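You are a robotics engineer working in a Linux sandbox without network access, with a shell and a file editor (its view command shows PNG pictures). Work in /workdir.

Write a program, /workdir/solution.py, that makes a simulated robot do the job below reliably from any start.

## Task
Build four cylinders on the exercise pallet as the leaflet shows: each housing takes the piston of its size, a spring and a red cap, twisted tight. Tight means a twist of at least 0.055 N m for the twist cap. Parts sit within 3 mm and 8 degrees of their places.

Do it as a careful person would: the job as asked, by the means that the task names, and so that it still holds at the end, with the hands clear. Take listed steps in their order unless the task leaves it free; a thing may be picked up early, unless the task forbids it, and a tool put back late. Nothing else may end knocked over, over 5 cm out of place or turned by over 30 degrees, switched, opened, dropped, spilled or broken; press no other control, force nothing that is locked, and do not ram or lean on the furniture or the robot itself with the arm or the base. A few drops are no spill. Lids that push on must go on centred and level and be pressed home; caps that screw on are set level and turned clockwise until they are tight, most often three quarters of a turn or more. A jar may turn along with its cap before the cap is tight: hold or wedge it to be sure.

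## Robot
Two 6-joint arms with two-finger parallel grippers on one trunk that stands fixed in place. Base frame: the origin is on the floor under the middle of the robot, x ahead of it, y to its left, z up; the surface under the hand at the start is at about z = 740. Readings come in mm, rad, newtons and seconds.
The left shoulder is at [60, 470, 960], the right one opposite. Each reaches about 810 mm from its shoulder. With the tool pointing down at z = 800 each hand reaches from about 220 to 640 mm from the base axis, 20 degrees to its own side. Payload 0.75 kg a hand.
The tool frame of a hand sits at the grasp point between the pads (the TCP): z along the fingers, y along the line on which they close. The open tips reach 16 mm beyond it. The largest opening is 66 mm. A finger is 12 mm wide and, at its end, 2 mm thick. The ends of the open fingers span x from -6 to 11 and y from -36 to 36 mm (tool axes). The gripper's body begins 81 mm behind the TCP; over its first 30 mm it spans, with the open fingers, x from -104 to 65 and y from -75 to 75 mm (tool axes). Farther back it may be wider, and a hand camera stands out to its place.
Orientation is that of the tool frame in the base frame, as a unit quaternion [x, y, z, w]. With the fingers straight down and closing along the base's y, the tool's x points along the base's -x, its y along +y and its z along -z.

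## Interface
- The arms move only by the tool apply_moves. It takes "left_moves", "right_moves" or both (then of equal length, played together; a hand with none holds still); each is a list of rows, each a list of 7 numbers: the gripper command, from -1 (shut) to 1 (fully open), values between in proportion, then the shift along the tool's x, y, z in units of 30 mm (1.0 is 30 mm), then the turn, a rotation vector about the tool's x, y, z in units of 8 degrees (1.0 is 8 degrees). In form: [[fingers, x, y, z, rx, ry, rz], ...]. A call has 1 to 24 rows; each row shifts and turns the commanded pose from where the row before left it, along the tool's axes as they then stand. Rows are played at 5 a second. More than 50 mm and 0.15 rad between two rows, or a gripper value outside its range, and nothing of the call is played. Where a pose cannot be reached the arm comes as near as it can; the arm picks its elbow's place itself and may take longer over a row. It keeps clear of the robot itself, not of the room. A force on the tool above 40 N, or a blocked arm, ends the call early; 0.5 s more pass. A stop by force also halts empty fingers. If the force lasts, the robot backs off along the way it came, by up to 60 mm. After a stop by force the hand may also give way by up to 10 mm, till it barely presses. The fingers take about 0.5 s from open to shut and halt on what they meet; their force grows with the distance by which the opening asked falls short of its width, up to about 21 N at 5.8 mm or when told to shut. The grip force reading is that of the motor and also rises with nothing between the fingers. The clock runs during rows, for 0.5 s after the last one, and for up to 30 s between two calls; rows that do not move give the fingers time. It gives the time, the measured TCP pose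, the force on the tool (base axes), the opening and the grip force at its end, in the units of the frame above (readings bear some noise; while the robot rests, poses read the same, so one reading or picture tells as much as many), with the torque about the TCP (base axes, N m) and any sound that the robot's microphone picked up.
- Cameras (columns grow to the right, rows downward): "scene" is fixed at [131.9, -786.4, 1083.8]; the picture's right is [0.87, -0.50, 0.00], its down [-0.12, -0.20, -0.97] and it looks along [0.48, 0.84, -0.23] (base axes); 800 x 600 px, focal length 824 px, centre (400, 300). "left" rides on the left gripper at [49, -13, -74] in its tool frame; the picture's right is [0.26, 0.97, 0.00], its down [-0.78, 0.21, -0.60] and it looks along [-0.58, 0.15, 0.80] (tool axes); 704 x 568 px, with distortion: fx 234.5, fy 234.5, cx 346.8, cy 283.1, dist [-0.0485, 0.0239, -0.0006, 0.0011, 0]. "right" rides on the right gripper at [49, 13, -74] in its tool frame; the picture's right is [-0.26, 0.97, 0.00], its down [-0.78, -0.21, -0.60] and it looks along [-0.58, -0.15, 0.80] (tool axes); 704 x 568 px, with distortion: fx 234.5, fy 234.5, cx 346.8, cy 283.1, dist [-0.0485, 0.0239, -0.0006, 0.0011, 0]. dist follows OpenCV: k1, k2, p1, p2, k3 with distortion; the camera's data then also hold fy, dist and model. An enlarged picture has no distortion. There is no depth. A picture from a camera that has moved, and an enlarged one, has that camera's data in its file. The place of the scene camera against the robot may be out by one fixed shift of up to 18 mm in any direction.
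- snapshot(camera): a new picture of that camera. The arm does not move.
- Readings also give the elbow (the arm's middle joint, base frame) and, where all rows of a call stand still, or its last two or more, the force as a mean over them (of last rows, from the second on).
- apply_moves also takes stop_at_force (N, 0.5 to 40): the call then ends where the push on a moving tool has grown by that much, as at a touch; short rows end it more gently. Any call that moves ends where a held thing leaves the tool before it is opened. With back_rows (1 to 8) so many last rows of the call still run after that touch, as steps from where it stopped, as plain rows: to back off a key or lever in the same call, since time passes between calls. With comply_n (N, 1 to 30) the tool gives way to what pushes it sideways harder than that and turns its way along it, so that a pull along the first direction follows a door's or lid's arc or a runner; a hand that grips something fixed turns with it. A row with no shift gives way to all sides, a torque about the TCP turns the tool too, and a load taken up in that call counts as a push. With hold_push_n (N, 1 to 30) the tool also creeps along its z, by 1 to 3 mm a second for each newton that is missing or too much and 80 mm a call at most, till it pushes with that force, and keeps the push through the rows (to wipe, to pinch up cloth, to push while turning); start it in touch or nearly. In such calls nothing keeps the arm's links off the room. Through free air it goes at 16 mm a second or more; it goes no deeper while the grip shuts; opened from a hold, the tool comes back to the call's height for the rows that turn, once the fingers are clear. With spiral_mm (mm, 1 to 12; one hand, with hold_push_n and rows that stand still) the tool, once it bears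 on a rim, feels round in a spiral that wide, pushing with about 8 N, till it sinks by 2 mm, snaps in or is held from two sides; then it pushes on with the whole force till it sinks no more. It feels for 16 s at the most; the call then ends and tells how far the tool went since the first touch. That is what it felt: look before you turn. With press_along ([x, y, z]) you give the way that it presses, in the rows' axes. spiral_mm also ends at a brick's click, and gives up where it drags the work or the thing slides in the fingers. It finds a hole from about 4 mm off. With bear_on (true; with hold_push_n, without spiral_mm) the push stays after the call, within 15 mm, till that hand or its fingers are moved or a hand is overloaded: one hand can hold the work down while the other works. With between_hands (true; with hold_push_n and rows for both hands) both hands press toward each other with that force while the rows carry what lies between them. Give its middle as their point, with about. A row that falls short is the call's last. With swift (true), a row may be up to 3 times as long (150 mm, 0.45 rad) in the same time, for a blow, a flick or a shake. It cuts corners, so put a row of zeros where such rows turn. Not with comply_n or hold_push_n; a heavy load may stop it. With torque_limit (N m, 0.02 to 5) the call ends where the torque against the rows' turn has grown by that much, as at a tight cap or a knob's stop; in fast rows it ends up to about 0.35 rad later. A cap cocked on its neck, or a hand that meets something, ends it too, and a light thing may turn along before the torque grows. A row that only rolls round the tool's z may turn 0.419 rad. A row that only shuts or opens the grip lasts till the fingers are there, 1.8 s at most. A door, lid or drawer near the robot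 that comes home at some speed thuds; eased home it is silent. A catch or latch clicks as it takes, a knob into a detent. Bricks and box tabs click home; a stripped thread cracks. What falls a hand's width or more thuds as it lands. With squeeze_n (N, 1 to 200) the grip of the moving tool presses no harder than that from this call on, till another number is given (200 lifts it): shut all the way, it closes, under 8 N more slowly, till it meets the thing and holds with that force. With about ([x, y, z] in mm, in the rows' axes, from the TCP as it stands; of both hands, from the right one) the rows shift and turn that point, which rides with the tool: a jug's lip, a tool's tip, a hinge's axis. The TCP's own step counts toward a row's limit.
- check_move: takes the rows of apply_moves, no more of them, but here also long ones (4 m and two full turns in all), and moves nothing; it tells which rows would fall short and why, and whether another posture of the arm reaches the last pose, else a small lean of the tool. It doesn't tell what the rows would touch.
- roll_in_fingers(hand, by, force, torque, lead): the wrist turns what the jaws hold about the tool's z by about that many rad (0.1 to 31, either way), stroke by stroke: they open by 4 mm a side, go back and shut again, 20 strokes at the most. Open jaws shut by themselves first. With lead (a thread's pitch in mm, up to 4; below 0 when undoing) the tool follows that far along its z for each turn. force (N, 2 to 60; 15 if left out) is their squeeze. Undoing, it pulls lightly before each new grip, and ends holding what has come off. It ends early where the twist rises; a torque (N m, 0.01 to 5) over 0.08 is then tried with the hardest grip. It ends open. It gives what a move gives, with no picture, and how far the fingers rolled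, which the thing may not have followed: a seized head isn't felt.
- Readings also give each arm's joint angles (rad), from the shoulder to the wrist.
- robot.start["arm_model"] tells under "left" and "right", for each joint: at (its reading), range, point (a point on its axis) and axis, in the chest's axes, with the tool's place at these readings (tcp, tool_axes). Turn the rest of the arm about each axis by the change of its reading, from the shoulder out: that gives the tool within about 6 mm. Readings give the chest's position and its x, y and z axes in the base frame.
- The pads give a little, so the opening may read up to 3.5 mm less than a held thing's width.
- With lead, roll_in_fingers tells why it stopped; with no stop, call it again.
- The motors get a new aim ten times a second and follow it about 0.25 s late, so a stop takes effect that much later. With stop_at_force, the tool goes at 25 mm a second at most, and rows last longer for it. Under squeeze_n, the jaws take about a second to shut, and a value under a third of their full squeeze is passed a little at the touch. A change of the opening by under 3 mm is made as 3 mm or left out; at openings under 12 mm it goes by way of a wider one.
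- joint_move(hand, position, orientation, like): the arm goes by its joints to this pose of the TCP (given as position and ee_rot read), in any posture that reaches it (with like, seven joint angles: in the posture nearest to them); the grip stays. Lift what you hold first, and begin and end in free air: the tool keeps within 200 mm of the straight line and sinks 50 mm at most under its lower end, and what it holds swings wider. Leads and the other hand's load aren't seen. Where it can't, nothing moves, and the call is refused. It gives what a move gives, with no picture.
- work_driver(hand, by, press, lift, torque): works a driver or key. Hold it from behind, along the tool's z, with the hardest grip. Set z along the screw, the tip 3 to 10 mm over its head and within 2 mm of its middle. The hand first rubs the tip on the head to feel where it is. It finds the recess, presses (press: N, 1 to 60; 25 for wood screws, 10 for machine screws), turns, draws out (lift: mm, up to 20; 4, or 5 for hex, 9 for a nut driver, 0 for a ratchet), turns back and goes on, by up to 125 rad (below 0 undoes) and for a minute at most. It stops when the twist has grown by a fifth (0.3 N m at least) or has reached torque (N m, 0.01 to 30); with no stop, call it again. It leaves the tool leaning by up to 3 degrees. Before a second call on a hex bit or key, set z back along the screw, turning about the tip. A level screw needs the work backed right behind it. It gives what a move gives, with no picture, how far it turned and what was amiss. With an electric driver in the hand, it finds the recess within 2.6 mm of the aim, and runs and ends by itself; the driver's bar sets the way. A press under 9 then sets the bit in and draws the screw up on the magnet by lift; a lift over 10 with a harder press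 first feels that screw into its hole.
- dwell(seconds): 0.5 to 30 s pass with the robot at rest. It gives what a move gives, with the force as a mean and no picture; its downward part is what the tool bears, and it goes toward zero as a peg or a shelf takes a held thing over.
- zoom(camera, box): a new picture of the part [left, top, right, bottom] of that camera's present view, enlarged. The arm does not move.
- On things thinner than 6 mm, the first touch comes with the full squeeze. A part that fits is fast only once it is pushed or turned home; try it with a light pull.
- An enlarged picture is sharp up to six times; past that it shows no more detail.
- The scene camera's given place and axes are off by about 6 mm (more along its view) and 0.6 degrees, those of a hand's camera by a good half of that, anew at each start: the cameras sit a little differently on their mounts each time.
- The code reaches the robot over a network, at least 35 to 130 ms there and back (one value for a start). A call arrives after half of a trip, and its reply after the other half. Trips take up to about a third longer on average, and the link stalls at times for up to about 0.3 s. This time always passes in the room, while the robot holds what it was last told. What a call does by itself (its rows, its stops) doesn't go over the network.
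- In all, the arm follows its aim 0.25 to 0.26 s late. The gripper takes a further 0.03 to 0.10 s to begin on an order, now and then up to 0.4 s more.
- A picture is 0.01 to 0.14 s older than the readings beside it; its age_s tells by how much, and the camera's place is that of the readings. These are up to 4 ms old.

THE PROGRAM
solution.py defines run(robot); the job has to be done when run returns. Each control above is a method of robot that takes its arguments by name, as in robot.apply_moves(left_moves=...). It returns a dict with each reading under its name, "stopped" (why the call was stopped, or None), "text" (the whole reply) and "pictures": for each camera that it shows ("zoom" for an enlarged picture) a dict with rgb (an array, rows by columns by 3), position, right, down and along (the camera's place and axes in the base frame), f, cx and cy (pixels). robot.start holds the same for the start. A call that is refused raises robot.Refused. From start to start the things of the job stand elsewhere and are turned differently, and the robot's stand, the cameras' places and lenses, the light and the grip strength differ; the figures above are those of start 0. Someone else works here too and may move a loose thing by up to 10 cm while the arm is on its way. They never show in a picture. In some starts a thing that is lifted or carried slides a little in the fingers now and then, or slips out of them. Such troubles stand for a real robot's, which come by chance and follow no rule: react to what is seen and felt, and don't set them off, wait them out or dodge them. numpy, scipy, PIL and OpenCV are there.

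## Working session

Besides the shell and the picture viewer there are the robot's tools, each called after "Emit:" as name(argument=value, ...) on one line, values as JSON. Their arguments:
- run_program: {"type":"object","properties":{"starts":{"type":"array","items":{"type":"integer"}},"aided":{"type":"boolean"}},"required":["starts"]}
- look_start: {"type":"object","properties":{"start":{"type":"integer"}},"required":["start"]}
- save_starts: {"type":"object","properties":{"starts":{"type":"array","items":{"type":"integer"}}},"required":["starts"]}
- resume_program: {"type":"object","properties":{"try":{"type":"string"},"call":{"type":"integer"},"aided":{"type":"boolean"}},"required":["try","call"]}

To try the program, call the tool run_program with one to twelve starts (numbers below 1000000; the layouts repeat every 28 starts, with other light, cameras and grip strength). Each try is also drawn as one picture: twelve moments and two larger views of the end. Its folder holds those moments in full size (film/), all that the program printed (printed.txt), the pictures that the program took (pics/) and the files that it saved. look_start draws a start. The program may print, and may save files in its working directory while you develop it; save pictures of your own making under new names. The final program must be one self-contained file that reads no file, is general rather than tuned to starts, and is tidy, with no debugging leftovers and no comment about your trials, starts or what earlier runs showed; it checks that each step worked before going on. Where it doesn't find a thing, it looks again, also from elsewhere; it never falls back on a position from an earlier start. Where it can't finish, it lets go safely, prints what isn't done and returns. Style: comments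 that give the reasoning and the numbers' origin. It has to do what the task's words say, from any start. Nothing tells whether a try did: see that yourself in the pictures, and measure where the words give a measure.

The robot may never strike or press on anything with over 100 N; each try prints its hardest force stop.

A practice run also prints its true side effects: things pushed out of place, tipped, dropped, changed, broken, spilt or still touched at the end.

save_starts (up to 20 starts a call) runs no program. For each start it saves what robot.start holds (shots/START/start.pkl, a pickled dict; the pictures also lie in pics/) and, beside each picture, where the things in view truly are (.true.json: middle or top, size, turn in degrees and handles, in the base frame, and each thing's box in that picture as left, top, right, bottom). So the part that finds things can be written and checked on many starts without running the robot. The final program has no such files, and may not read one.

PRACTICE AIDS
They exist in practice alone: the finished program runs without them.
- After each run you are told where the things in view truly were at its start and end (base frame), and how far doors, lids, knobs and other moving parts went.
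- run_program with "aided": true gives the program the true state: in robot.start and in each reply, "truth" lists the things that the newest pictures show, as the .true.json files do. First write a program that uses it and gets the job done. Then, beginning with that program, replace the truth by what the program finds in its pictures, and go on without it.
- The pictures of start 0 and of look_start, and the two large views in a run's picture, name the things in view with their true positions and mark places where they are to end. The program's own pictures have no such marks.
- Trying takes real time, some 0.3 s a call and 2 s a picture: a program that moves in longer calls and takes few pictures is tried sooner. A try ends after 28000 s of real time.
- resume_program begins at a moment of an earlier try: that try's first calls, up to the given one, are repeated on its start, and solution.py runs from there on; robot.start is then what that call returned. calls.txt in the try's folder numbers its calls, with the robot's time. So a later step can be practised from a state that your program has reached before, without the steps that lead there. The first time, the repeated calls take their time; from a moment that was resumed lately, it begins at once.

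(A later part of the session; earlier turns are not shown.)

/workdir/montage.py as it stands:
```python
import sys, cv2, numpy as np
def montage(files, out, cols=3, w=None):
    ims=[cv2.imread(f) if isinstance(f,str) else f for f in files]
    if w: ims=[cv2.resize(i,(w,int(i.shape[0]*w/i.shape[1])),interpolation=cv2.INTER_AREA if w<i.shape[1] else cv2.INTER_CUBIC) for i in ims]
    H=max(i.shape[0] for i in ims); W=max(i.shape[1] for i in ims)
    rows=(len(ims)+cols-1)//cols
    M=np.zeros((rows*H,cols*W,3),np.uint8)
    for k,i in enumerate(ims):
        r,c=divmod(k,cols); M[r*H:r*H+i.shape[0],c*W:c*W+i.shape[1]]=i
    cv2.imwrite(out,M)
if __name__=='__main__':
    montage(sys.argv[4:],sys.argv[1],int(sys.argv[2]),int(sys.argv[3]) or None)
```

Emit:
run_program(starts=[0], aided=true)

```text
start 0: the program ran to its end; ended at 3 s after 11 calls; force stops 0; side effects: none; picture: runs/003_start0/film.png
truly, at the start (base frame, mm): narrow housing middle [678.0, 380.0, 757.0], turned -113.0 degrees; narrow piston middle [486.0, 362.0, 760.0], turned -126.0 degrees; piston spring middle [691.0, -351.0, 747.0], turned -92.0 degrees; wide housing middle [556.0, 338.0, 760.0], turned -47.0 degrees; wide piston middle [480.0, 419.0, 760.0], turned 178.0 degrees; piston spring middle [562.0, -361.0, 756.0], turned 169.0 degrees; wide housing middle [634.0, 450.0, 758.0], turned -96.0 degrees; wide piston middle [469.0, 323.0, 760.0], turned 77.0 degrees; piston spring middle [407.0, -256.0, 748.0], turned -173.0 degrees; wide housing middle [525.0, 189.0, 760.0], turned -11.0 degrees; wide piston middle [656.0, 317.0, 760.0], turned -78.0 degrees; piston spring middle [513.0, -225.0, 756.0], turned 100.0 degrees; twist cap middle [611.0,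 -140.0, 762.0], turned -89.0 degrees; twist cap middle [611.0, -210.0, 762.0], turned -64.0 degrees; twist cap middle [612.0, -279.0, 762.0], turned -39.0 degrees; twist cap middle [613.0, -349.0, 762.0], turned -14.0 degrees
truly, at the end (base frame, mm): narrow housing middle [678.0, 380.0, 757.0], turned -113.0 degrees; narrow piston middle [486.0, 362.0, 760.0], turned -126.0 degrees; piston spring middle [691.0, -351.0, 747.0], turned -92.0 degrees; wide housing middle [556.0, 338.0, 760.0], turned -47.0 degrees; wide piston middle [480.0, 419.0, 760.0], turned 178.0 degrees; piston spring middle [562.0, -361.0, 756.0], turned 169.0 degrees; wide housing middle [634.0, 450.0, 758.0], turned -96.0 degrees; wide piston middle [469.0, 323.0, 760.0], turned 77.0 degrees; piston spring middle [407.0, -256.0, 748.0], turned -173.0 degrees; wide housing middle [525.0, 189.0, 760.0], turned -11.0 degrees; wide piston middle [656.0, 317.0, 760.0], turned -78.0 degrees; piston spring middle [513.0, -225.0, 756.0], turned 100.0 degrees; twist cap middle [611.0, -140.0, 762.0], turned -89.0 degrees; twist cap middle [611.0, -210.0, 762.0], turned -64.0 degrees; twist cap middle [612.0, -279.0, 762.0], turned -39.0 degrees; twist cap middle [613.0, -349.0, 762.0], turned -14.0 degrees
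: [748.0, 773.0]}, {'name': 'wide piston', 'centre': [480.0, 419.0, 760.0], 'size': [20.0, 19.0, 24.0], 'yaw': 178.0, 'tilt': 0, 'foot_top_z': [748.0, 772.0]}, {'name': 'piston spring', 'centre': [562.0, -361.0, 756.0], 'size': [14.0, 14.0, 17.0], 'yaw': 169.0, 'tilt': 0, 'foot_top_z': [748.0, 765.0]}, {'name': 'wide housing', 'centre': [634.0, 450.0, 758.0], 'size': [40.0, 40.0, 25.0], 'yaw': -96.0, 'tilt': 18, 'foot_top_z': [739.0, 776.0]}, {'name': 'wide piston', 'centre': [469.0, 323.0, 760.0], 'size': [20.0, 19.0, 24.0], 'yaw': 77.0, 'tilt': 0, 'foot_top_z': [748.0, 772.0]}, {'name': 'piston spring', 'centre': [407.0, -256.0, 748.0], 'size': [14.0, 14.0, 17.0], 'yaw': -173.0, 'tilt': 0, 'foot_top_z': [740.0, 757.0]}, {'name': 'wide housing', 'centre': [525.0, 189.0, 760.0], 'size': [40.0, 40.0, 25.0], 'yaw': -11.0, 'tilt': 0, 'foot_top_z': [748.0, 773.0]}, {'name': 'wide piston', 'centre': [656.0, 317.0, 760.0], 'size': [20.0, 19.0, 24.0], 'yaw': -78.0, 'tilt': 0, 'foot_top_z': [748.0, 772.0]}, {'name': 'piston spring', 'centre': [513.0, -225.0, 756.0], 'size': [14.0, 14.0, 17.0], 'yaw': 100.0, 'tilt': 0, 'foot_top_z': [748.0, 765.0]}, {'name': 'twist cap', 'centre': [611.0, -140.0, 762.0], 'size': [40.0, 40.0, 8.0], 'yaw': -89.0, 'tilt': 0, 'foot_top_z': [758.0, 766.0]}, {'name': 'twist cap', 'centre': [611.0, -210.0, 762.0], 'size': [40.0, 40.0, 8.0], 'yaw': -64.0, 'tilt': 0, 'foot_top_z': [758.0, 766.0]}, {'name': 'twist cap', 'centre': [612.0, -279.0, 762.0], 'size': [40.0, 40.0, 8.0], 'yaw': -39.0, 'tilt': 0, 'foot_top_z': [758.0, 766.0]}, {'name': 'twist cap', 'centre': [613.0, -349.0, 762.0], 'size': [40.0, 40.0, 8.0], 'yaw': -14.0, 'tilt': 0, 'foot_top_z': [758.0, 766.0]}], 'pictures': {}}
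taken
time_s: 3.4
left_position: [351.3, 225.8, 1010.3]
left_ee_rot: [0.001, 1.0, 0.003, -0.003]
left_force: [0.3, 0.1, 2.5]
left_mean force: [0.47, -0.32, 2.58]
left_ft_torque: [0.09, 0.15, -0.03]
left_width: 66.0
left_gripper_force: 0.0
left_joint angles: [0.698, 0.086, 0.0, 1.632, 0.0, 1.433, 0.695]
left_elbow: [125.0, 416.2, 1253.9]
right_position: [349.7, -43.4, 976.8]
right_ee_rot: [-0.002, 1.0, -0.007, -0.005]
right_force: [1.9, 2.8, 1.3]
right_mean force: [2.48, 3.69, 1.43]
right_ft_torque: [-0.15, 0.03, 0.02]
right_width: 66.0
right_gripper_force: 0.0
right_joint angles: [0.974, 0.604, 0.0, 0.956, 0.002, 1.6, 0.969]
right_elbow: [182.9, -289.2, 1173.1]
chest position: [0.1, 0.0, 959.8]
chest axes: [[1.0, 0.0, 0.0], [0.0, 1.0, 0.0], [0.0, 0.0, 1.0]]
```

Emit:
look_start(start=4)

```text
time_s: 0.0
left_position: [360.5, 211.0, 1060.7]
left_ee_rot: [0.002, 1.0, 0.003, -0.007]
left_force: [0.5, -0.7, -0.1]
left_ft_torque: [0.01, -0.01, -0.05]
left_width: 66.0
left_gripper_force: 0.0
left_joint angles: [0.71, 0.138, 0.0, 1.396, 0.003, 1.625, 0.707]
left_elbow: [136.0, 404.8, 1249.0]
right_position: [340.6, -86.4, 977.7]
right_ee_rot: [-0.002, 1.0, -0.006, -0.005]
right_force: [-0.8, -0.7, -0.6]
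right_ft_torque: [0.01, 0.0, -0.04]
right_width: 66.0
right_gripper_force: 0.0
right_joint angles: [0.939, 0.435, 0.0, 1.236, 0.002, 1.489, 0.934]
right_elbow: [166.1, -324.9, 1207.1]
chest position: [-0.0, -0.0, 960.1]
chest axes: [[1.0, 0.0, 0.0], [0.0, 1.0, 0.0], [0.0, 0.0, 1.0]]
pictures: runs/004_start4/pics/000_scene.png, runs/004_start4/pics/000_right.png, runs/004_start4/pics/000_left.png
```

```bash
cd /workdir; ls runs/003_start0 runs/003_start0/*/; cut -c1-600 runs/003_start0/printed.txt | head -30; cat runs/003_start0/calls.txt; grep -n -i "fall\|reach\|short" runs/003_start0/printed.txt | cut -c1-500
```

```text
runs/003_start0:
calls.txt
film
film.png
pics
printed.txt
solution.py

runs/003_start0/film/:
00_0s.png
01_0s.png
02_0s.png
03_0s.png
04_0s.png
05_0s.png
06_3s.png
07_3s.png
08_3s.png
09_3s.png
10_3s.png
11_3s.png

runs/003_start0/pics/:
000_left.json
000_left.png
000_right.json
000_right.png
000_scene.json
000_scene.png
001_zoom.json
001_zoom.png
002_zoom.json
002_zoom.png
003_zoom.json
003_zoom.png
004_zoom.json
004_zoom.png
005_zoom.json
005_zoom.png
006_zoom.json
006_zoom.png
007_zoom.json
007_zoom.png
010_left.json
010_left.png
['Refused', 'start']
dict_keys(['stopped', 'text', 'time_s', 'left_position', 'left_ee_rot', 'left_force', 'left_ft_torque', 'left_width', 'left_gripper_force', 'left_joint angles', 'left_elbow', 'right_position', 'right_ee_rot', 'right_force', 'right_ft_torque', 'right_width', 'right_gripper_force', 'right_joint angles', 'right_elbow', 'chest position', 'chest axes', 'truth', 'pictures', 'arm_model'])
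[{'name': 'narrow housing', 'centre': [678.0, 380.0, 757.0], 'size': [40.0, 40.0, 25.0], 'yaw': -113.0, 'tilt': 16, 'foot_top_z': [738.0, 777.0]}, {'name': 'narrow piston', 'centre': [486.0, 362.0, 760.0], 'size': [16.0, 16.0, 24.0], 'yaw': -126.0, 'tilt': 0, 'foot_top_z': [748.0, 772.0]}, {'name': 'piston spring', 'centre': [691.0, -351.0, 747.0], 'size': [14.0, 14.0, 17.0], 'yaw': -92.0, 'tilt': 90, 'foot_top_z': [740.0, 755.0]}, {'name': 'wide housing', 'centre': [556.0, 338.0, 760.0], 'size': [40.0, 40.0, 25.0], 'yaw': -47.0, 'tilt': 0, 'foot_top_z': [748.0, 773.0]}, {'name': 'wide piston'
2.22 times; it has an f, cx and cy of its own
{'zoom': {'position': array([ 131.9, -786.4, 1083.8]), 'right': array([ 0.8682, -0.4963,  0.    ]), 'down': array([-0.1154, -0.2018, -0.9726]), 'along': array([ 0.4827,  0.8444, -0.2325]), 'f': 1831.7, 'cx': 22.2, 'cy': 333.3, 'age_s': 0.104, 'rgb': (600, 800, 3)}}
5.00 times; it has an f, cx and cy of its own
{'zoom': {'position': array([ 131.9, -786.4, 1083.8]), 'right': array([ 0.8682, -0.4963,  0.    ]), 'down': array([-0.1154, -0.2018, -0.9726]), 'along': array([ 0.4827,  0.8444, -0.2325]), 'f': 4121.2, 'cx': -300.0, 'cy': 650.0, 'age_s': 0.121, 'rgb': (600, 800, 3)}}
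4.62 times; it has an f, cx and cy of its own
{'zoom': {'position': array([ 131.9, -786.4, 1083.8]), 'right': array([ 0.8682, -0.4963,  0.    ]), 'down': array([-0.1154, -0.2018, -0.9726]), 'along': array([ 0.4827,  0.8444, -0.2325]), 'f': 3804.2, 'cx': -15.4, 'cy': 230.8, 'age_s': 0.105, 'rgb': (600, 800, 3)}}
3.33 times; it has an f, cx and cy of its own
{'zoom': {'position': array([ 131.9, -786.4, 1083.8]), 'right': array([ 0.8682, -0.4963,  0.    ]), 'down': array([-0.1154, -0.2018, -0.9726]), 'along': array([ 0.4827,  0.8444, -0.2325]), 'f': 2747.5, 'cx': 600.0, 'cy': 0.0, 'age_s': 0.131, 'rgb': (600, 800, 3)}}
4.71 times; it has an f, cx and cy of its own
{'zoom': {'position': array([ 131.9, -786.4, 1083.8]), 'right': array([ 0.8682, -0.4963,  0.    ]), 'down': array([-0.1154, -0.2018, -0.9726]), 'along': array([ 0.4827,  0.8444, -0.2325]), 'f': 3878.8, 'cx': 988.2, 'cy': 158.8, 'age_s': 0.115, 'rgb': (600, 800, 3)}}
6.15 times; it has an f, cx and cy of its own
{'zoom': {'position': array([ 131.9, -786.4, 1083.8]), 'right': array([ 0.8682, -0.4963,  0.    ]), 'down': array([-0.1154, -0.2018, -0.9726]), 'along': array([ 0.4827,  0.8444, -0.2325]), 'f': 5072.3, 'cx': -1230.8, 'cy': -1023.1, 'age_s': 0.132, 'rgb': (600, 800, 3)}}
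6.32 times; it has an f, cx and cy of its own
{'zoom': {'position': array([ 131.9, -786.4, 1083.8]), 'right': array([ 0.8682, -0.4963,  0.    ]), 'down': array([-0.1154, -0.2018, -0.9726]), 'along': array([ 0.4827,  0.8444, -0.2325]), 'f': 5205.7, 'cx': -263.2, 'cy': -663.2, 'age_s': 0.102, 'rgb': (600, 800, 3)}}
time_s: 1.8
left_position: [351.2, 225.8, 1011.3]
left_ee_rot: [0.001, 1.0, 0.003, -0.003]
left_force: [0.9, -0.8, 2.3]
left_ft_torque: [0.05, 0.17, -0.02]
left_width: 66.0
left_gripper_force: 0.0
left_joint angles: [0.698, 0.084, 0.0, 1.63, 0.0, 1.435, 0.695]
left_elbow: [125.0, 416.2, 1253.9]
right_position: [349.8, -43.3, 976.9]
right_ee_rot: [-0.002, 1.0, -0.007, -0.005]
right_force: [2.4, 4.2, 1.9]
right_ft_torque: [-0.09, 0.06, 0.0]
1 0.1 s zoom
2 0.1 s zoom
3 0.2 s zoom
4 0.2 s zoom
5 0.3 s zoom
6 0.3 s zoom
7 0.4 s zoom
8 1.8 s apply_moves
9 1.8 s check_move
10 1.8 s snapshot
11 3.4 s dwell
40:{'stopped': None, 'text': 'every row is in reach', 'every row is in reach': '', 'truth': [{'name': 'narrow housing', 'centre': [678.0, 380.0, 757.0], 'size': [40.0, 40.0, 25.0], 'yaw': -113.0, 'tilt': 16, 'foot_top_z': [738.0, 777.0]}, {'name': 'narrow piston', 'centre': [486.0, 362.0, 760.0], 'size': [16.0, 16.0, 24.0], 'yaw': -126.0, 'tilt': 0, 'foot_top_z': [748.0, 772.0]}, {'name': 'piston spring', 'centre': [691.0, -351.0, 747.0], 'size': [14.0, 14.0, 17.0], 'yaw': -92.0, 'tilt': 90, 'fo
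```

View /workdir/runs/004_start4/pics/000_scene.png

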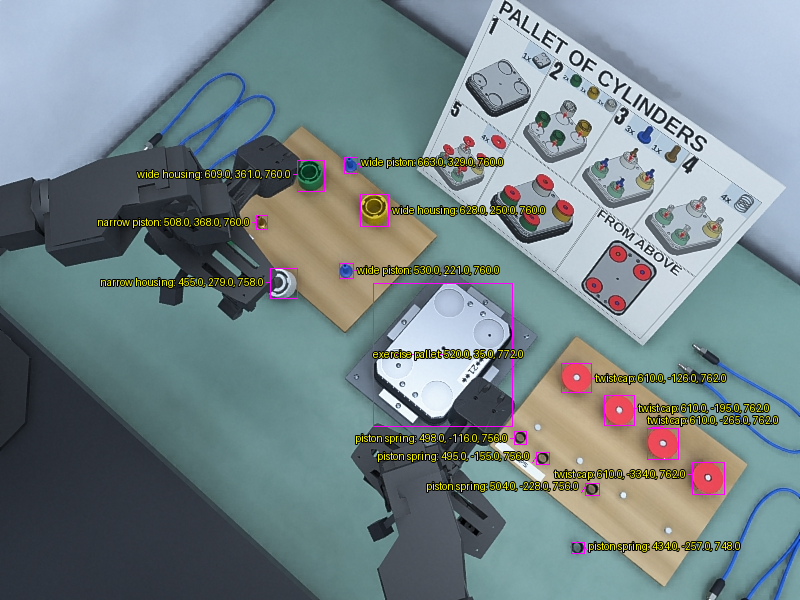

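```bash
cd /workdir; python3 montage.py v/m1.png 2 0 runs/003_start0/pics/00{1,2,3,4}_zoom.png; python3 montage.py v/m2.png 2 0 runs/003_start0/pics/00{5,6,7}_zoom.png; grep -h -A0 pallet shots/4/pics/*true.json | python3 -c "
import sys,json
for l in sys.stdin:
    for t in json.loads(l)['things']:
        if 'pallet' in t['name']: print(t)"
```

```text
{'name': 'exercise pallet', 'centre': [520.0, 35.0, 772.0], 'size': [124.0, 177.0, 41.0], 'yaw': -90.0, 'tilt': 0, 'foot_top_z': [752.0, 793.0], 'box': [160, 184, 253, 236]}Traceback (most recent call last):
  File "<string>", line 4, in <module>
    for t in json.loads(l)['things']:
             ~~~~~~~~~~^^^
    return _default_decoder.decode(s)
           ~~~~~~~~~~~~~~~~~~~~~~~^^^
    obj, end = self.raw_decode(s, idx=_w(s, 0).end())
               ~~~~~~~~~~~~~~~^^^^^^^^^^^^^^^^^^^^^^^
    raise JSONDecodeError("Expecting value", s, err.value) from None
json.decoder.JSONDecodeError: Expecting value: line 1 column 1 (char 0)
```

View /workdir/v/m1.png

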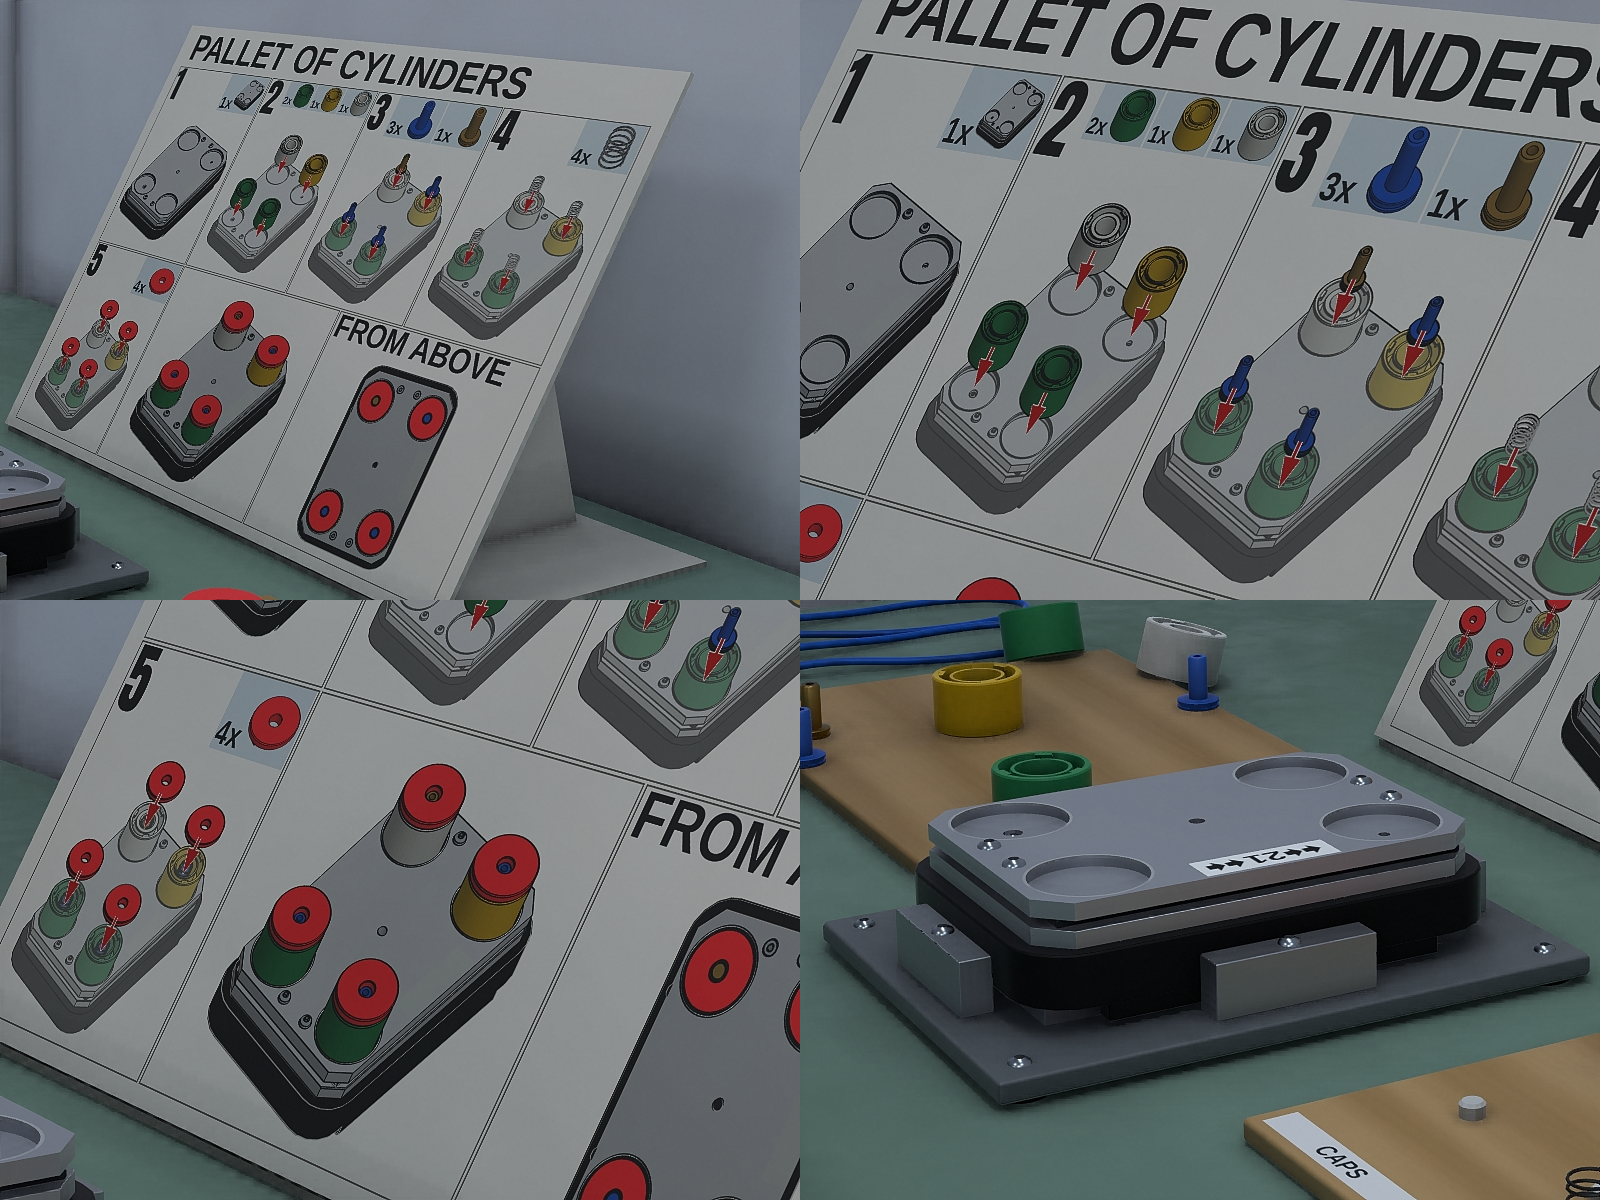

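View /workdir/v/m2.png

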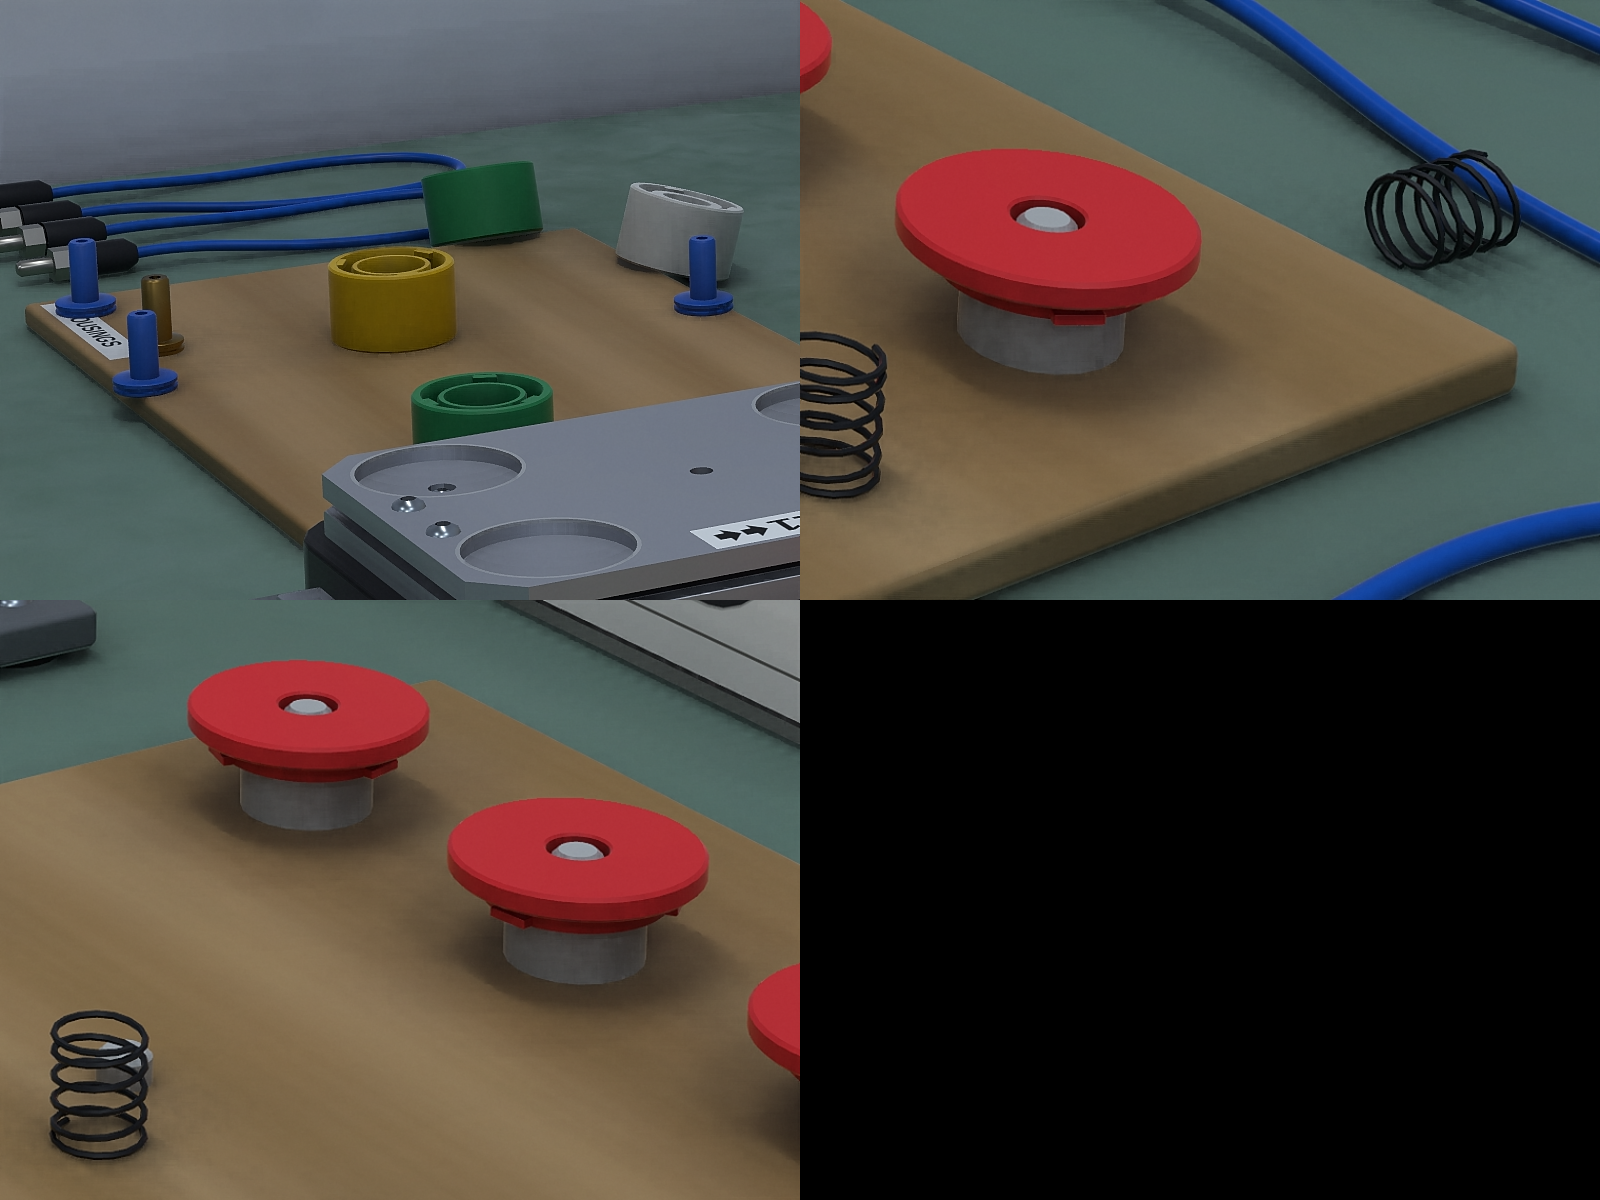

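```bash
cd /workdir; cat > dev.py <<'EOF'
# development helpers (not part of the final program)
import numpy as np, pickle, os, time
from scipy.spatial.transform import Rotation as Rot
np.set_printoptions(precision=2,suppress=True,linewidth=160)
def unit(v): v=np.asarray(v,float); return v/np.linalg.norm(v)
def rotv(v): return Rot.from_rotvec(v).as_matrix()
def logr(R): return Rot.from_matrix(R).as_rotvec()
SH={'left':np.array([60,470,960.]),'right':np.array([60,-470,960.])}
def lean_R(az,lean):
    e=np.array([np.cos(az),np.sin(az),0]); up=np.array([0,0,1.])
    z=np.sin(lean)*e-np.cos(lean)*up; y=np.cross(up,e); return np.c_[np.cross(y,z),y,z]
def az_to(h,p): d=np.asarray(p)[:2]-SH[h][:2]; return np.arctan2(d[1],d[0])
class Rec:
    def __init__(s,robot):
        s.r=robot; s.start=robot.start; s.log=[('start',{},s.strip(robot.start))]; s.Refused=robot.Refused; s.last=robot.start
    def strip(s,r): return {k:(v if k!='pictures' else {c:{a:b for a,b in p.items() if a!='rgb'} for c,p in v.items()}) for k,v in r.items()}
    def __getattr__(s,n):
        def f(**k):
            r=getattr(s.r,n)(**k); s.log.append((n,k,s.strip(r)))
            if 'left_position' in r: s.last=r
            return r
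        return f
    def save(s): pickle.dump(s.log,open('log.pkl','wb'))
class Arm:
    def __init__(s,rb,h):
        s.rb=rb; s.h=h; s.p,s.R=s.read(); s.g=rb.last[h+'_width']/33-1
    def read(s):
        r=s.rb.last; return np.array(r[s.h+'_position']),Rot.from_quat(r[s.h+'_ee_rot']).as_matrix()
    def rows(s,p,R,step=25,rstep=0.1,n=None):
        w=logr(s.R.T@R); n=n or max(1,int(np.ceil(max(np.linalg.norm(p-s.p)/step,np.linalg.norm(w)/rstep))))
        out=[]; d=(p-s.p)/n
        for i in range(n):
            out.append([s.g,*(s.R.T@d/30),*(w/n/np.radians(8))]); s.R=s.R@rotv(w/n)
        s.p=np.array(p,float); return [[float(x) for x in r] for r in out]
    def go(s,p=None,R=None,g=None,still=0,step=25,rstep=0.1,n=None,**k):
        if g is not None: s.g=float(g)
        rows=s.rows(s.p if p is None else np.array(p,float),s.R if R is None else R,step,rstep,n)+[[s.g,0,0,0,0,0,0]]*still
        for i in range(0,len(rows),24):
            r=s.rb.apply_moves(**{s.h+'_moves':rows[i:i+24]},**k)
            if r['stopped']: print('STOPPED',r['stopped']); break
        return r
    def rep(s,tag=''):
        p,R=s.read(); r=s.rb.last
        print(tag,'#%d'%(len(s.rb.log)-1),'p',p,'err',p-s.p,'rot',np.degrees(logr(R@s.R.T)),'F',r[s.h+'_force'],'T',r[s.h+'_ft_torque'],'w',r[s.h+'_width'],r[s.h+'_gripper_force'],'q',r[s.h+'_joint angles'])
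EOF
cat > solution.py <<'EOF'
import sys,os; sys.path.insert(0,'/workdir')
print(os.getcwd(), os.listdir('.'))
from dev import *
def run(robot):
    rb=Rec(robot); L=Arm(rb,'left'); Rr=Arm(rb,'right')
    Rr.go([330,-300,1000])
    P=np.array([520,80,880.])
    r=L.go(P,lean_R(az_to('left',P),np.radians(30)),still=2); L.rep('arrive'); print(r['pictures'].keys())
    rb.dwell(seconds=2); L.rep('dwell')
    L.go(still=2); L.rep('zero')
    for ax in range(3):
        for sg in (1,-1):
            for i in range(6):
                d=np.zeros(3); d[ax]=sg*2
                L.go(L.p+d,still=1); L.rep('ax%d %+d'%(ax,sg))
    rb.snapshot(camera='left'); rb.snapshot(camera='scene')
    rb.save()
EOF
```

```text
(no output)
```

Emit:
run_program(starts=[3])

```text
start 3: the program ran to its end; ended at 46 s after 42 calls; force stops 0; side effects: none; picture: runs/005_start3/film.png
truly, at the start (base frame, mm): narrow housing middle [456.0, 254.0, 758.0], turned 127.0 degrees; narrow piston middle [639.0, 257.0, 760.0], turned -17.0 degrees; piston spring middle [673.0, -90.0, 748.0], turned 0.0 degrees; wide housing middle [601.0, 170.0, 760.0], turned -77.0 degrees; wide piston middle [438.0, 315.0, 747.0], turned 39.0 degrees; piston spring middle [558.0, -171.0, 756.0], turned -122.0 degrees; wide housing middle [483.0, 424.0, 760.0], turned -31.0 degrees; wide piston middle [587.0, 469.0, 748.0], turned -35.0 degrees; piston spring middle [427.0, -280.0, 748.0], turned -157.0 degrees; wide housing middle [604.0, 324.0, 760.0], turned 118.0 degrees; wide piston middle [566.0, 253.0, 760.0], turned -173.0 degrees; piston spring middle [472.0, -233.0, 756.0], turned -53.0 degrees; twist cap middle [610.0, -126.0, 762.0], turned -90.0 degrees; twist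 cap middle [610.0, -195.0, 762.0], turned -65.0 degrees; twist cap middle [610.0, -265.0, 762.0], turned -40.0 degrees; twist cap middle [610.0, -335.0, 762.0], turned -15.0 degrees
truly, at the end (base frame, mm): narrow housing middle [456.0, 254.0, 758.0], turned 127.0 degrees; narrow piston middle [639.0, 257.0, 760.0], turned -17.0 degrees; piston spring middle [673.0, -90.0, 748.0], turned 0.0 degrees; wide housing middle [601.0, 170.0, 760.0], turned -77.0 degrees; wide piston middle [438.0, 315.0, 747.0], turned 39.0 degrees; piston spring middle [558.0, -171.0, 756.0], turned -122.0 degrees; wide housing middle [483.0, 424.0, 760.0], turned -31.0 degrees; wide piston middle [587.0, 469.0, 748.0], turned -35.0 degrees; piston spring middle [427.0, -280.0, 748.0], turned -157.0 degrees; wide housing middle [604.0, 324.0, 760.0], turned 118.0 degrees; wide piston middle [566.0, 253.0, 760.0], turned -173.0 degrees; piston spring middle [472.0, -233.0, 756.0], turned -53.0 degrees; twist cap middle [610.0, -126.0, 762.0], turned -90.0 degrees; twist cap middle [610.0, -195.0, 762.0], turned -65.0 degrees; twist cap middle [610.0, -265.0, 762.0], turned -40.0 degrees; twist cap middle [610.0, -335.0, 762.0], turned -15.0 degrees
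]
ax1 -1 #27 p [520.1  85.5 875.3] err [ 0.1  3.5 -4.7] rot [0.73 0.39 0.25] F [-2.3, 3.9, -1.7] T [-0.16, -0.13, -0.02] w 66.0 0.2 q [0.696, 0.635, 0.0, 1.335, -0.003, 0.663, -0.002]
ax1 -1 #28 p [520.2  82.7 878.4] err [ 0.2  2.7 -1.6] rot [0.43 0.23 0.17] F [-5.4, 6.1, -0.5] T [-0.13, -0.12, 0.04] w 66.0 0.1 q [0.702, 0.635, 0.0, 1.326, -0.007, 0.668, 0.005]
ax2 +1 #29 p [520.1  82.3 879.1] err [ 0.1  2.3 -2.9] rot [0.59 0.32 0.23] F [-4.4, 4.5, 0.3] T [-0.14, -0.12, 0.01] w 66.0 0.0 q [0.702, 0.635, 0.0, 1.321, -0.007, 0.674, 0.005]
ax2 +1 #30 p [519.9  82.4 879.2] err [-0.1  2.4 -4.8] rot [0.62 0.43 0.22] F [-2.0, 0.8, -1.5] T [-0.14, -0.11, 0.01] w 66.0 0.0 q [0.702, 0.635, 0.0, 1.321, -0.007, 0.675, 0.005]
ax2 +1 #31 p [519.6  82.6 880.1] err [-0.4  2.6 -5.9] rot [0.77 0.49 0.24] F [-2.4, 2.5, -0.5] T [-0.15, -0.1, 0.01] w 66.0 0.2 q [0.702, 0.635, 0.0, 1.318, -0.007, 0.682, 0.005]
ax2 +1 #32 p [519.3  82.8 880.1] err [-0.7  2.8 -7.9] rot [0.8  0.6  0.23] F [-2.9, 2.1, -1.7] T [-0.14, -0.11, 0.01] w 66.0 0.0 q [0.702, 0.635, 0.0, 1.318, -0.007, 0.686, 0.005]
ax2 +1 #33 p [519.   83.  880.4] err [-1.   3.  -9.6] rot [0.99 0.79 0.27] F [-2.0, 1.7, -2.8] T [-0.14, -0.08, -0.01] w 66.0 0.2 q [0.702, 0.635, 0.0, 1.314, -0.007, 0.691, 0.005]
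ax2 +1 #34 p [519.5  82.6 882.1] err [-0.5  2.6 -9.9] rot [1.02 0.78 0.17] F [-1.9, 2.0, -1.9] T [-0.14, -0.11, 0.0] w 66.0 0.0 q [0.702, 0.634, 0.0, 1.309, -0.007, 0.698, 0.005]
ax2 -1 #35 p [519.7  82.5 882.4] err [-0.3  2.5 -7.6] rot [0.99 0.79 0.27] F [1.9, -0.6, -1.0] T [0.08, 0.16, 0.0] w 66.0 0.0 q [0.702, 0.634, 0.0, 1.309, -0.007, 0.698, 0.005]
ax2 -1 #36 p [520.3  82.1 882.8] err [ 0.3  2.1 -5.2] rot [0.8  0.6  0.23] F [1.7, -1.8, -1.4] T [0.06, 0.18, 0.0] w 66.0 0.0 q [0.702, 0.634, 0.0, 1.309, -0.007, 0.693, 0.005]
ax2 -1 #37 p [520.8  81.6 883.1] err [ 0.8  1.6 -2.9] rot [0.62 0.43 0.22] F [2.6, -2.3, 0.5] T [0.09, 0.14, -0.01] w 66.0 0.0 q [0.702, 0.634, 0.0, 1.309, -0.009, 0.689, 0.007]
ax2 -1 #38 p [520.8  81.6 882.5] err [ 0.8  1.6 -1.5] rot [0.56 0.33 0.33] F [1.9, -1.0, 1.2] T [0.03, 0.16, 0.02] w 66.0 0.0 q [0.702, 0.634, 0.0, 1.312, -0.009, 0.684, 0.007]
ax2 -1 #39 p [521.2  81.2 882.3] err [1.2 1.2 0.3] rot [0.47 0.1  0.31] F [2.5, -1.7, 1.7] T [0.08, 0.14, -0.01] w 66.0 0.0 q [0.702, 0.634, 0.0, 1.314, -0.009, 0.679, 0.007]
ax2 -1 #40 p [521.5  81.  882.3] err [1.5 1.  2.3] rot [0.33 0.03 0.3 ] F [1.8, -1.5, 1.5] T [0.07, 0.14, 0.02] w 66.0 0.0 q [0.702, 0.634, 0.0, 1.314, -0.009, 0.675, 0.007]
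```

```bash
cd /workdir; ls runs/005_start3 runs/005_start3/pics; head -32 runs/005_start3/printed.txt
```

```text
runs/005_start3:
calls.txt
film
film.png
log.pkl
pics
printed.txt
solution.py

runs/005_start3/pics:
000_left.json
000_left.png
000_right.json
000_right.png
000_scene.json
000_scene.png
049_left.json
049_left.png
050_scene.json
050_scene.png
/workdir/runs/005_start3 ['.link', 'solution.py', 'printed.txt', 'pics']
arrive #2 p [519.5  83.3 880.5] err [-0.5  3.3  0.5] rot [0.63 0.31 0.46] F [-5.3, 4.2, 1.5] T [0.17, 0.11, 0.03] w 66.0 0.0 q [0.702, 0.63, 0.0, 1.326, -0.012, 0.675, 0.012]
dict_keys([])
dwell #3 p [519.8  82.9 880.6] err [-0.2  2.9  0.6] rot [0.63 0.31 0.46] F [-4.6, 4.9, -0.1] T [0.14, 0.09, -0.03] w 66.0 0.1 q [0.702, 0.63, 0.0, 1.325, -0.012, 0.674, 0.012]
zero #4 p [519.9  82.8 880.7] err [-0.1  2.8  0.7] rot [0.63 0.31 0.46] F [-3.3, 3.3, 0.5] T [0.11, 0.05, -0.02] w 66.0 0.1 q [0.702, 0.63, 0.0, 1.325, -0.012, 0.674, 0.012]
ax0 +1 #5 p [521.3  81.4 881.2] err [-0.7  1.4  1.2] rot [0.47 0.1  0.31] F [-5.6, 4.5, -0.2] T [0.0, -0.08, -0.03] w 66.0 0.0 q [0.702, 0.635, 0.0, 1.316, -0.01, 0.674, 0.009]
ax0 +1 #6 p [522.1  80.4 881.6] err [-1.9  0.4  1.6] rot [0.4  0.13 0.18] F [-5.2, 5.2, 0.4] T [-0.07, -0.15, -0.01] w 66.0 0.1 q [0.702, 0.639, 0.0, 1.309, -0.007, 0.675, 0.003]
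ax0 +1 #7 p [524.8  80.6 880.8] err [-1.2  0.6  0.8] rot [0.4  0.13 0.18] F [-6.3, 5.1, -0.3] T [-0.06, -0.16, -0.01] w 66.0 0.0 q [0.698, 0.646, 0.0, 1.299, -0.005, 0.679, -0.002]
ax0 +1 #8 p [526.8  79.8 881.1] err [-1.2 -0.2  1.1] rot [0.4  0.13 0.18] F [-6.4, 4.8, -0.1] T [-0.06, -0.14, 0.02] w 66.0 0.0 q [0.696, 0.653, 0.0, 1.285, -0.003, 0.686, -0.003]
ax0 +1 #9 p [529.1  80.4 880.3] err [-0.9  0.4  0.3] rot [0.4  0.13 0.18] F [-6.8, 5.5, 0.5] T [-0.06, -0.15, 0.01] w 66.0 0.0 q [0.693, 0.658, 0.0, 1.279, 0.0, 0.688, -0.009]
ax0 +1 #10 p [531.   81.  880.7] err [-1.   1.   0.7] rot [0.4  0.13 0.18] F [-7.1, 5.4, -0.3] T [-0.09, -0.18, -0.01] w 66.0 0.1 q [0.689, 0.661, 0.0, 1.271, 0.002, 0.691, -0.014]
ax0 -1 #11 p [531.2  80.8 880.7] err [1.2 0.8 0.7] rot [0.4  0.13 0.18] F [0.1, 0.2, 0.8] T [0.03, 0.04, -0.02] w 66.0 0.1 q [0.689, 0.663, 0.0, 1.269, 0.002, 0.693, -0.012]
ax0 -1 #12 p [530.   81.9 878. ] err [ 2.   1.9 -2. ] rot [0.56 0.33 0.33] F [3.7, -2.5, 1.4] T [0.07, 0.17, 0.01] w 66.0 0.1 q [0.689, 0.663, 0.0, 1.276, 0.002, 0.691, -0.01]
ax0 -1 #13 p [527.   81.5 874.6] err [ 1.   1.5 -5.4] rot [0.7  0.64 0.2 ] F [3.9, -2.9, -0.7] T [0.04, 0.13, -0.02] w 66.0 0.1 q [0.695, 0.663, 0.0, 1.286, -0.002, 0.686, -0.005]
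ax0 -1 #14 p [525.2  82.  872.3] err [ 1.2  2.  -7.7] rot [0.85 0.73 0.25] F [5.7, -3.5, 0.0] T [0.09, 0.14, 0.0] w 66.0 0.0 q [0.696, 0.663, 0.0, 1.293, -0.003, 0.684, -0.002]
ax0 -1 #15 p [522.5  82.8 868.7] err [  0.5   2.8 -11.3] rot [1.18 0.99 0.32] F [6.4, -5.1, -1.0] T [0.06, 0.16, 0.0] w 66.0 0.0 q [0.698, 0.661, 0.0, 1.304, -0.005, 0.679, 0.0]
ax0 -1 #16 p [521.   83.1 866.2] err [  1.    3.1 -13.8] rot [1.36 1.16 0.32] F [7.4, -6.2, -2.2] T [0.09, 0.2, -0.01] w 66.0 0.0 q [0.7, 0.661, 0.0, 1.312, -0.007, 0.675, 0.003]
ax1 +1 #17 p [520.2  84.  866.2] err [  0.2   2.  -13.8] rot [1.36 1.16 0.32] F [7.6, -6.4, -1.8] T [0.07, 0.12, -0.03] w 66.0 0.1 q [0.7, 0.658, 0.0, 1.319, -0.007, 0.672, 0.003]
ax1 +1 #18 p [518.9  85.  865.7] err [ -1.1   1.  -14.3] rot [1.39 1.15 0.22] F [8.4, -7.2, -1.8] T [0.14, 0.09, -0.02] w 66.0 0.1 q [0.7, 0.654, 0.0, 1.328, -0.007, 0.667, 0.002]
ax1 +1 #19 p [518.7  86.9 866. ] err [ -1.3   0.9 -14. ] rot [1.25 1.09 0.2 ] F [8.1, -6.3, -3.2] T [0.16, 0.1, -0.01] w 66.0 0.0 q [0.696, 0.648, 0.0, 1.339, -0.003, 0.661, -0.003]
ax1 +1 #20 p [519.2  88.6 866.7] err [ -0.8   0.6 -13.3] rot [1.35 1.05 0.23] F [7.6, -6.1, -2.4] T [0.15, 0.1, 0.03] w 66.0 0.1 q [0.693, 0.646, 0.0, 1.342, 0.0, 0.661, -0.009]
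ax1 +1 #21 p [519.4  90.5 866.8] err [ -0.6   0.5 -13.2] rot [1.35 1.05 0.23] F [6.6, -6.8, -2.7] T [0.13, 0.12, -0.01] w 66.0 0.0 q [0.691, 0.641, 0.0, 1.351, 0.002, 0.656, -0.012]
ax1 +1 #22 p [518.8  92.5 866.9] err [ -1.2   0.5 -13.1] rot [1.35 1.05 0.23] F [7.3, -6.7, -1.9] T [0.14, 0.12, -0.02] w 66.0 0.0 q [0.688, 0.635, 0.0, 1.358, 0.003, 0.654, -0.017]
ax1 -1 #23 p [518.8  92.5 867.1] err [ -1.2   2.5 -12.9] rot [1.35 1.05 0.23] F [4.1, -3.2, -2.7] T [0.06, 0.06, 0.02] w 66.0 0.0 q [0.688, 0.635, 0.0, 1.36, 0.003, 0.654, -0.017]
ax1 -1 #24 p [519.2  92.4 867.5] err [ -0.8   4.4 -12.5] rot [1.12 1.13 0.28] F [0.1, 1.4, -3.4] T [-0.09, -0.08, 0.04] w 66.0 0.0 q [0.688, 0.635, 0.0, 1.358, 0.003, 0.654, -0.014]
ax1 -1 #25 p [519.8  89.3 871. ] err [-0.2  3.3 -9. ] rot [0.89 0.83 0.24] F [-1.9, 1.3, -1.9] T [-0.12, -0.13, 0.02] w 66.0 0.0 q [0.691, 0.635, 0.0, 1.349, 0.0, 0.656, -0.009]
ax1 -1 #26 p [520.1  87.7 872.8] err [ 0.1  3.7 -7.2] rot [0.81 0.62 0.26] F [-1.9, 1.4, -2.6] T [-0.15, -0.12, 0.0] w 66.0 0.1 q [0.695, 0.635, 0.0, 1.342, -0.002, 0.66, -0.003]
ax1 -1 #27 p [520.1  85.5 875.3] err [ 0.1  3.5 -4.7] rot [0.73 0.39 0.25] F [-2.3, 3.9, -1.7] T [-0.16, -0.13, -0.02] w 66.0 0.2 q [0.696, 0.635, 0.0, 1.335, -0.003, 0.663, -0.002]
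ax1 -1 #28 p [520.2  82.7 878.4] err [ 0.2  2.7 -1.6] rot [0.43 0.23 0.17] F [-5.4, 6.1, -0.5] T [-0.13, -0.12, 0.04] w 66.0 0.1 q [0.702, 0.635, 0.0, 1.326, -0.007, 0.668, 0.005]
ax2 +1 #29 p [520.1  82.3 879.1] err [ 0.1  2.3 -2.9] rot [0.59 0.32 0.23] F [-4.4, 4.5, 0.3] T [-0.14, -0.12, 0.01] w 66.0 0.0 q [0.702, 0.635, 0.0, 1.321, -0.007, 0.674, 0.005]
ax2 +1 #30 p [519.9  82.4 879.2] err [-0.1  2.4 -4.8] rot [0.62 0.43 0.22] F [-2.0, 0.8, -1.5] T [-0.14, -0.11, 0.01] w 66.0 0.0 q [0.702, 0.635, 0.0, 1.321, -0.007, 0.675, 0.005]
ax2 +1 #31 p [519.6  82.6 880.1] err [-0.4  2.6 -5.9] rot [0.77 0.49 0.24] F [-2.4, 2.5, -0.5] T [-0.15, -0.1, 0.01] w 66.0 0.2 q [0.702, 0.635, 0.0, 1.318, -0.007, 0.682, 0.005]
```

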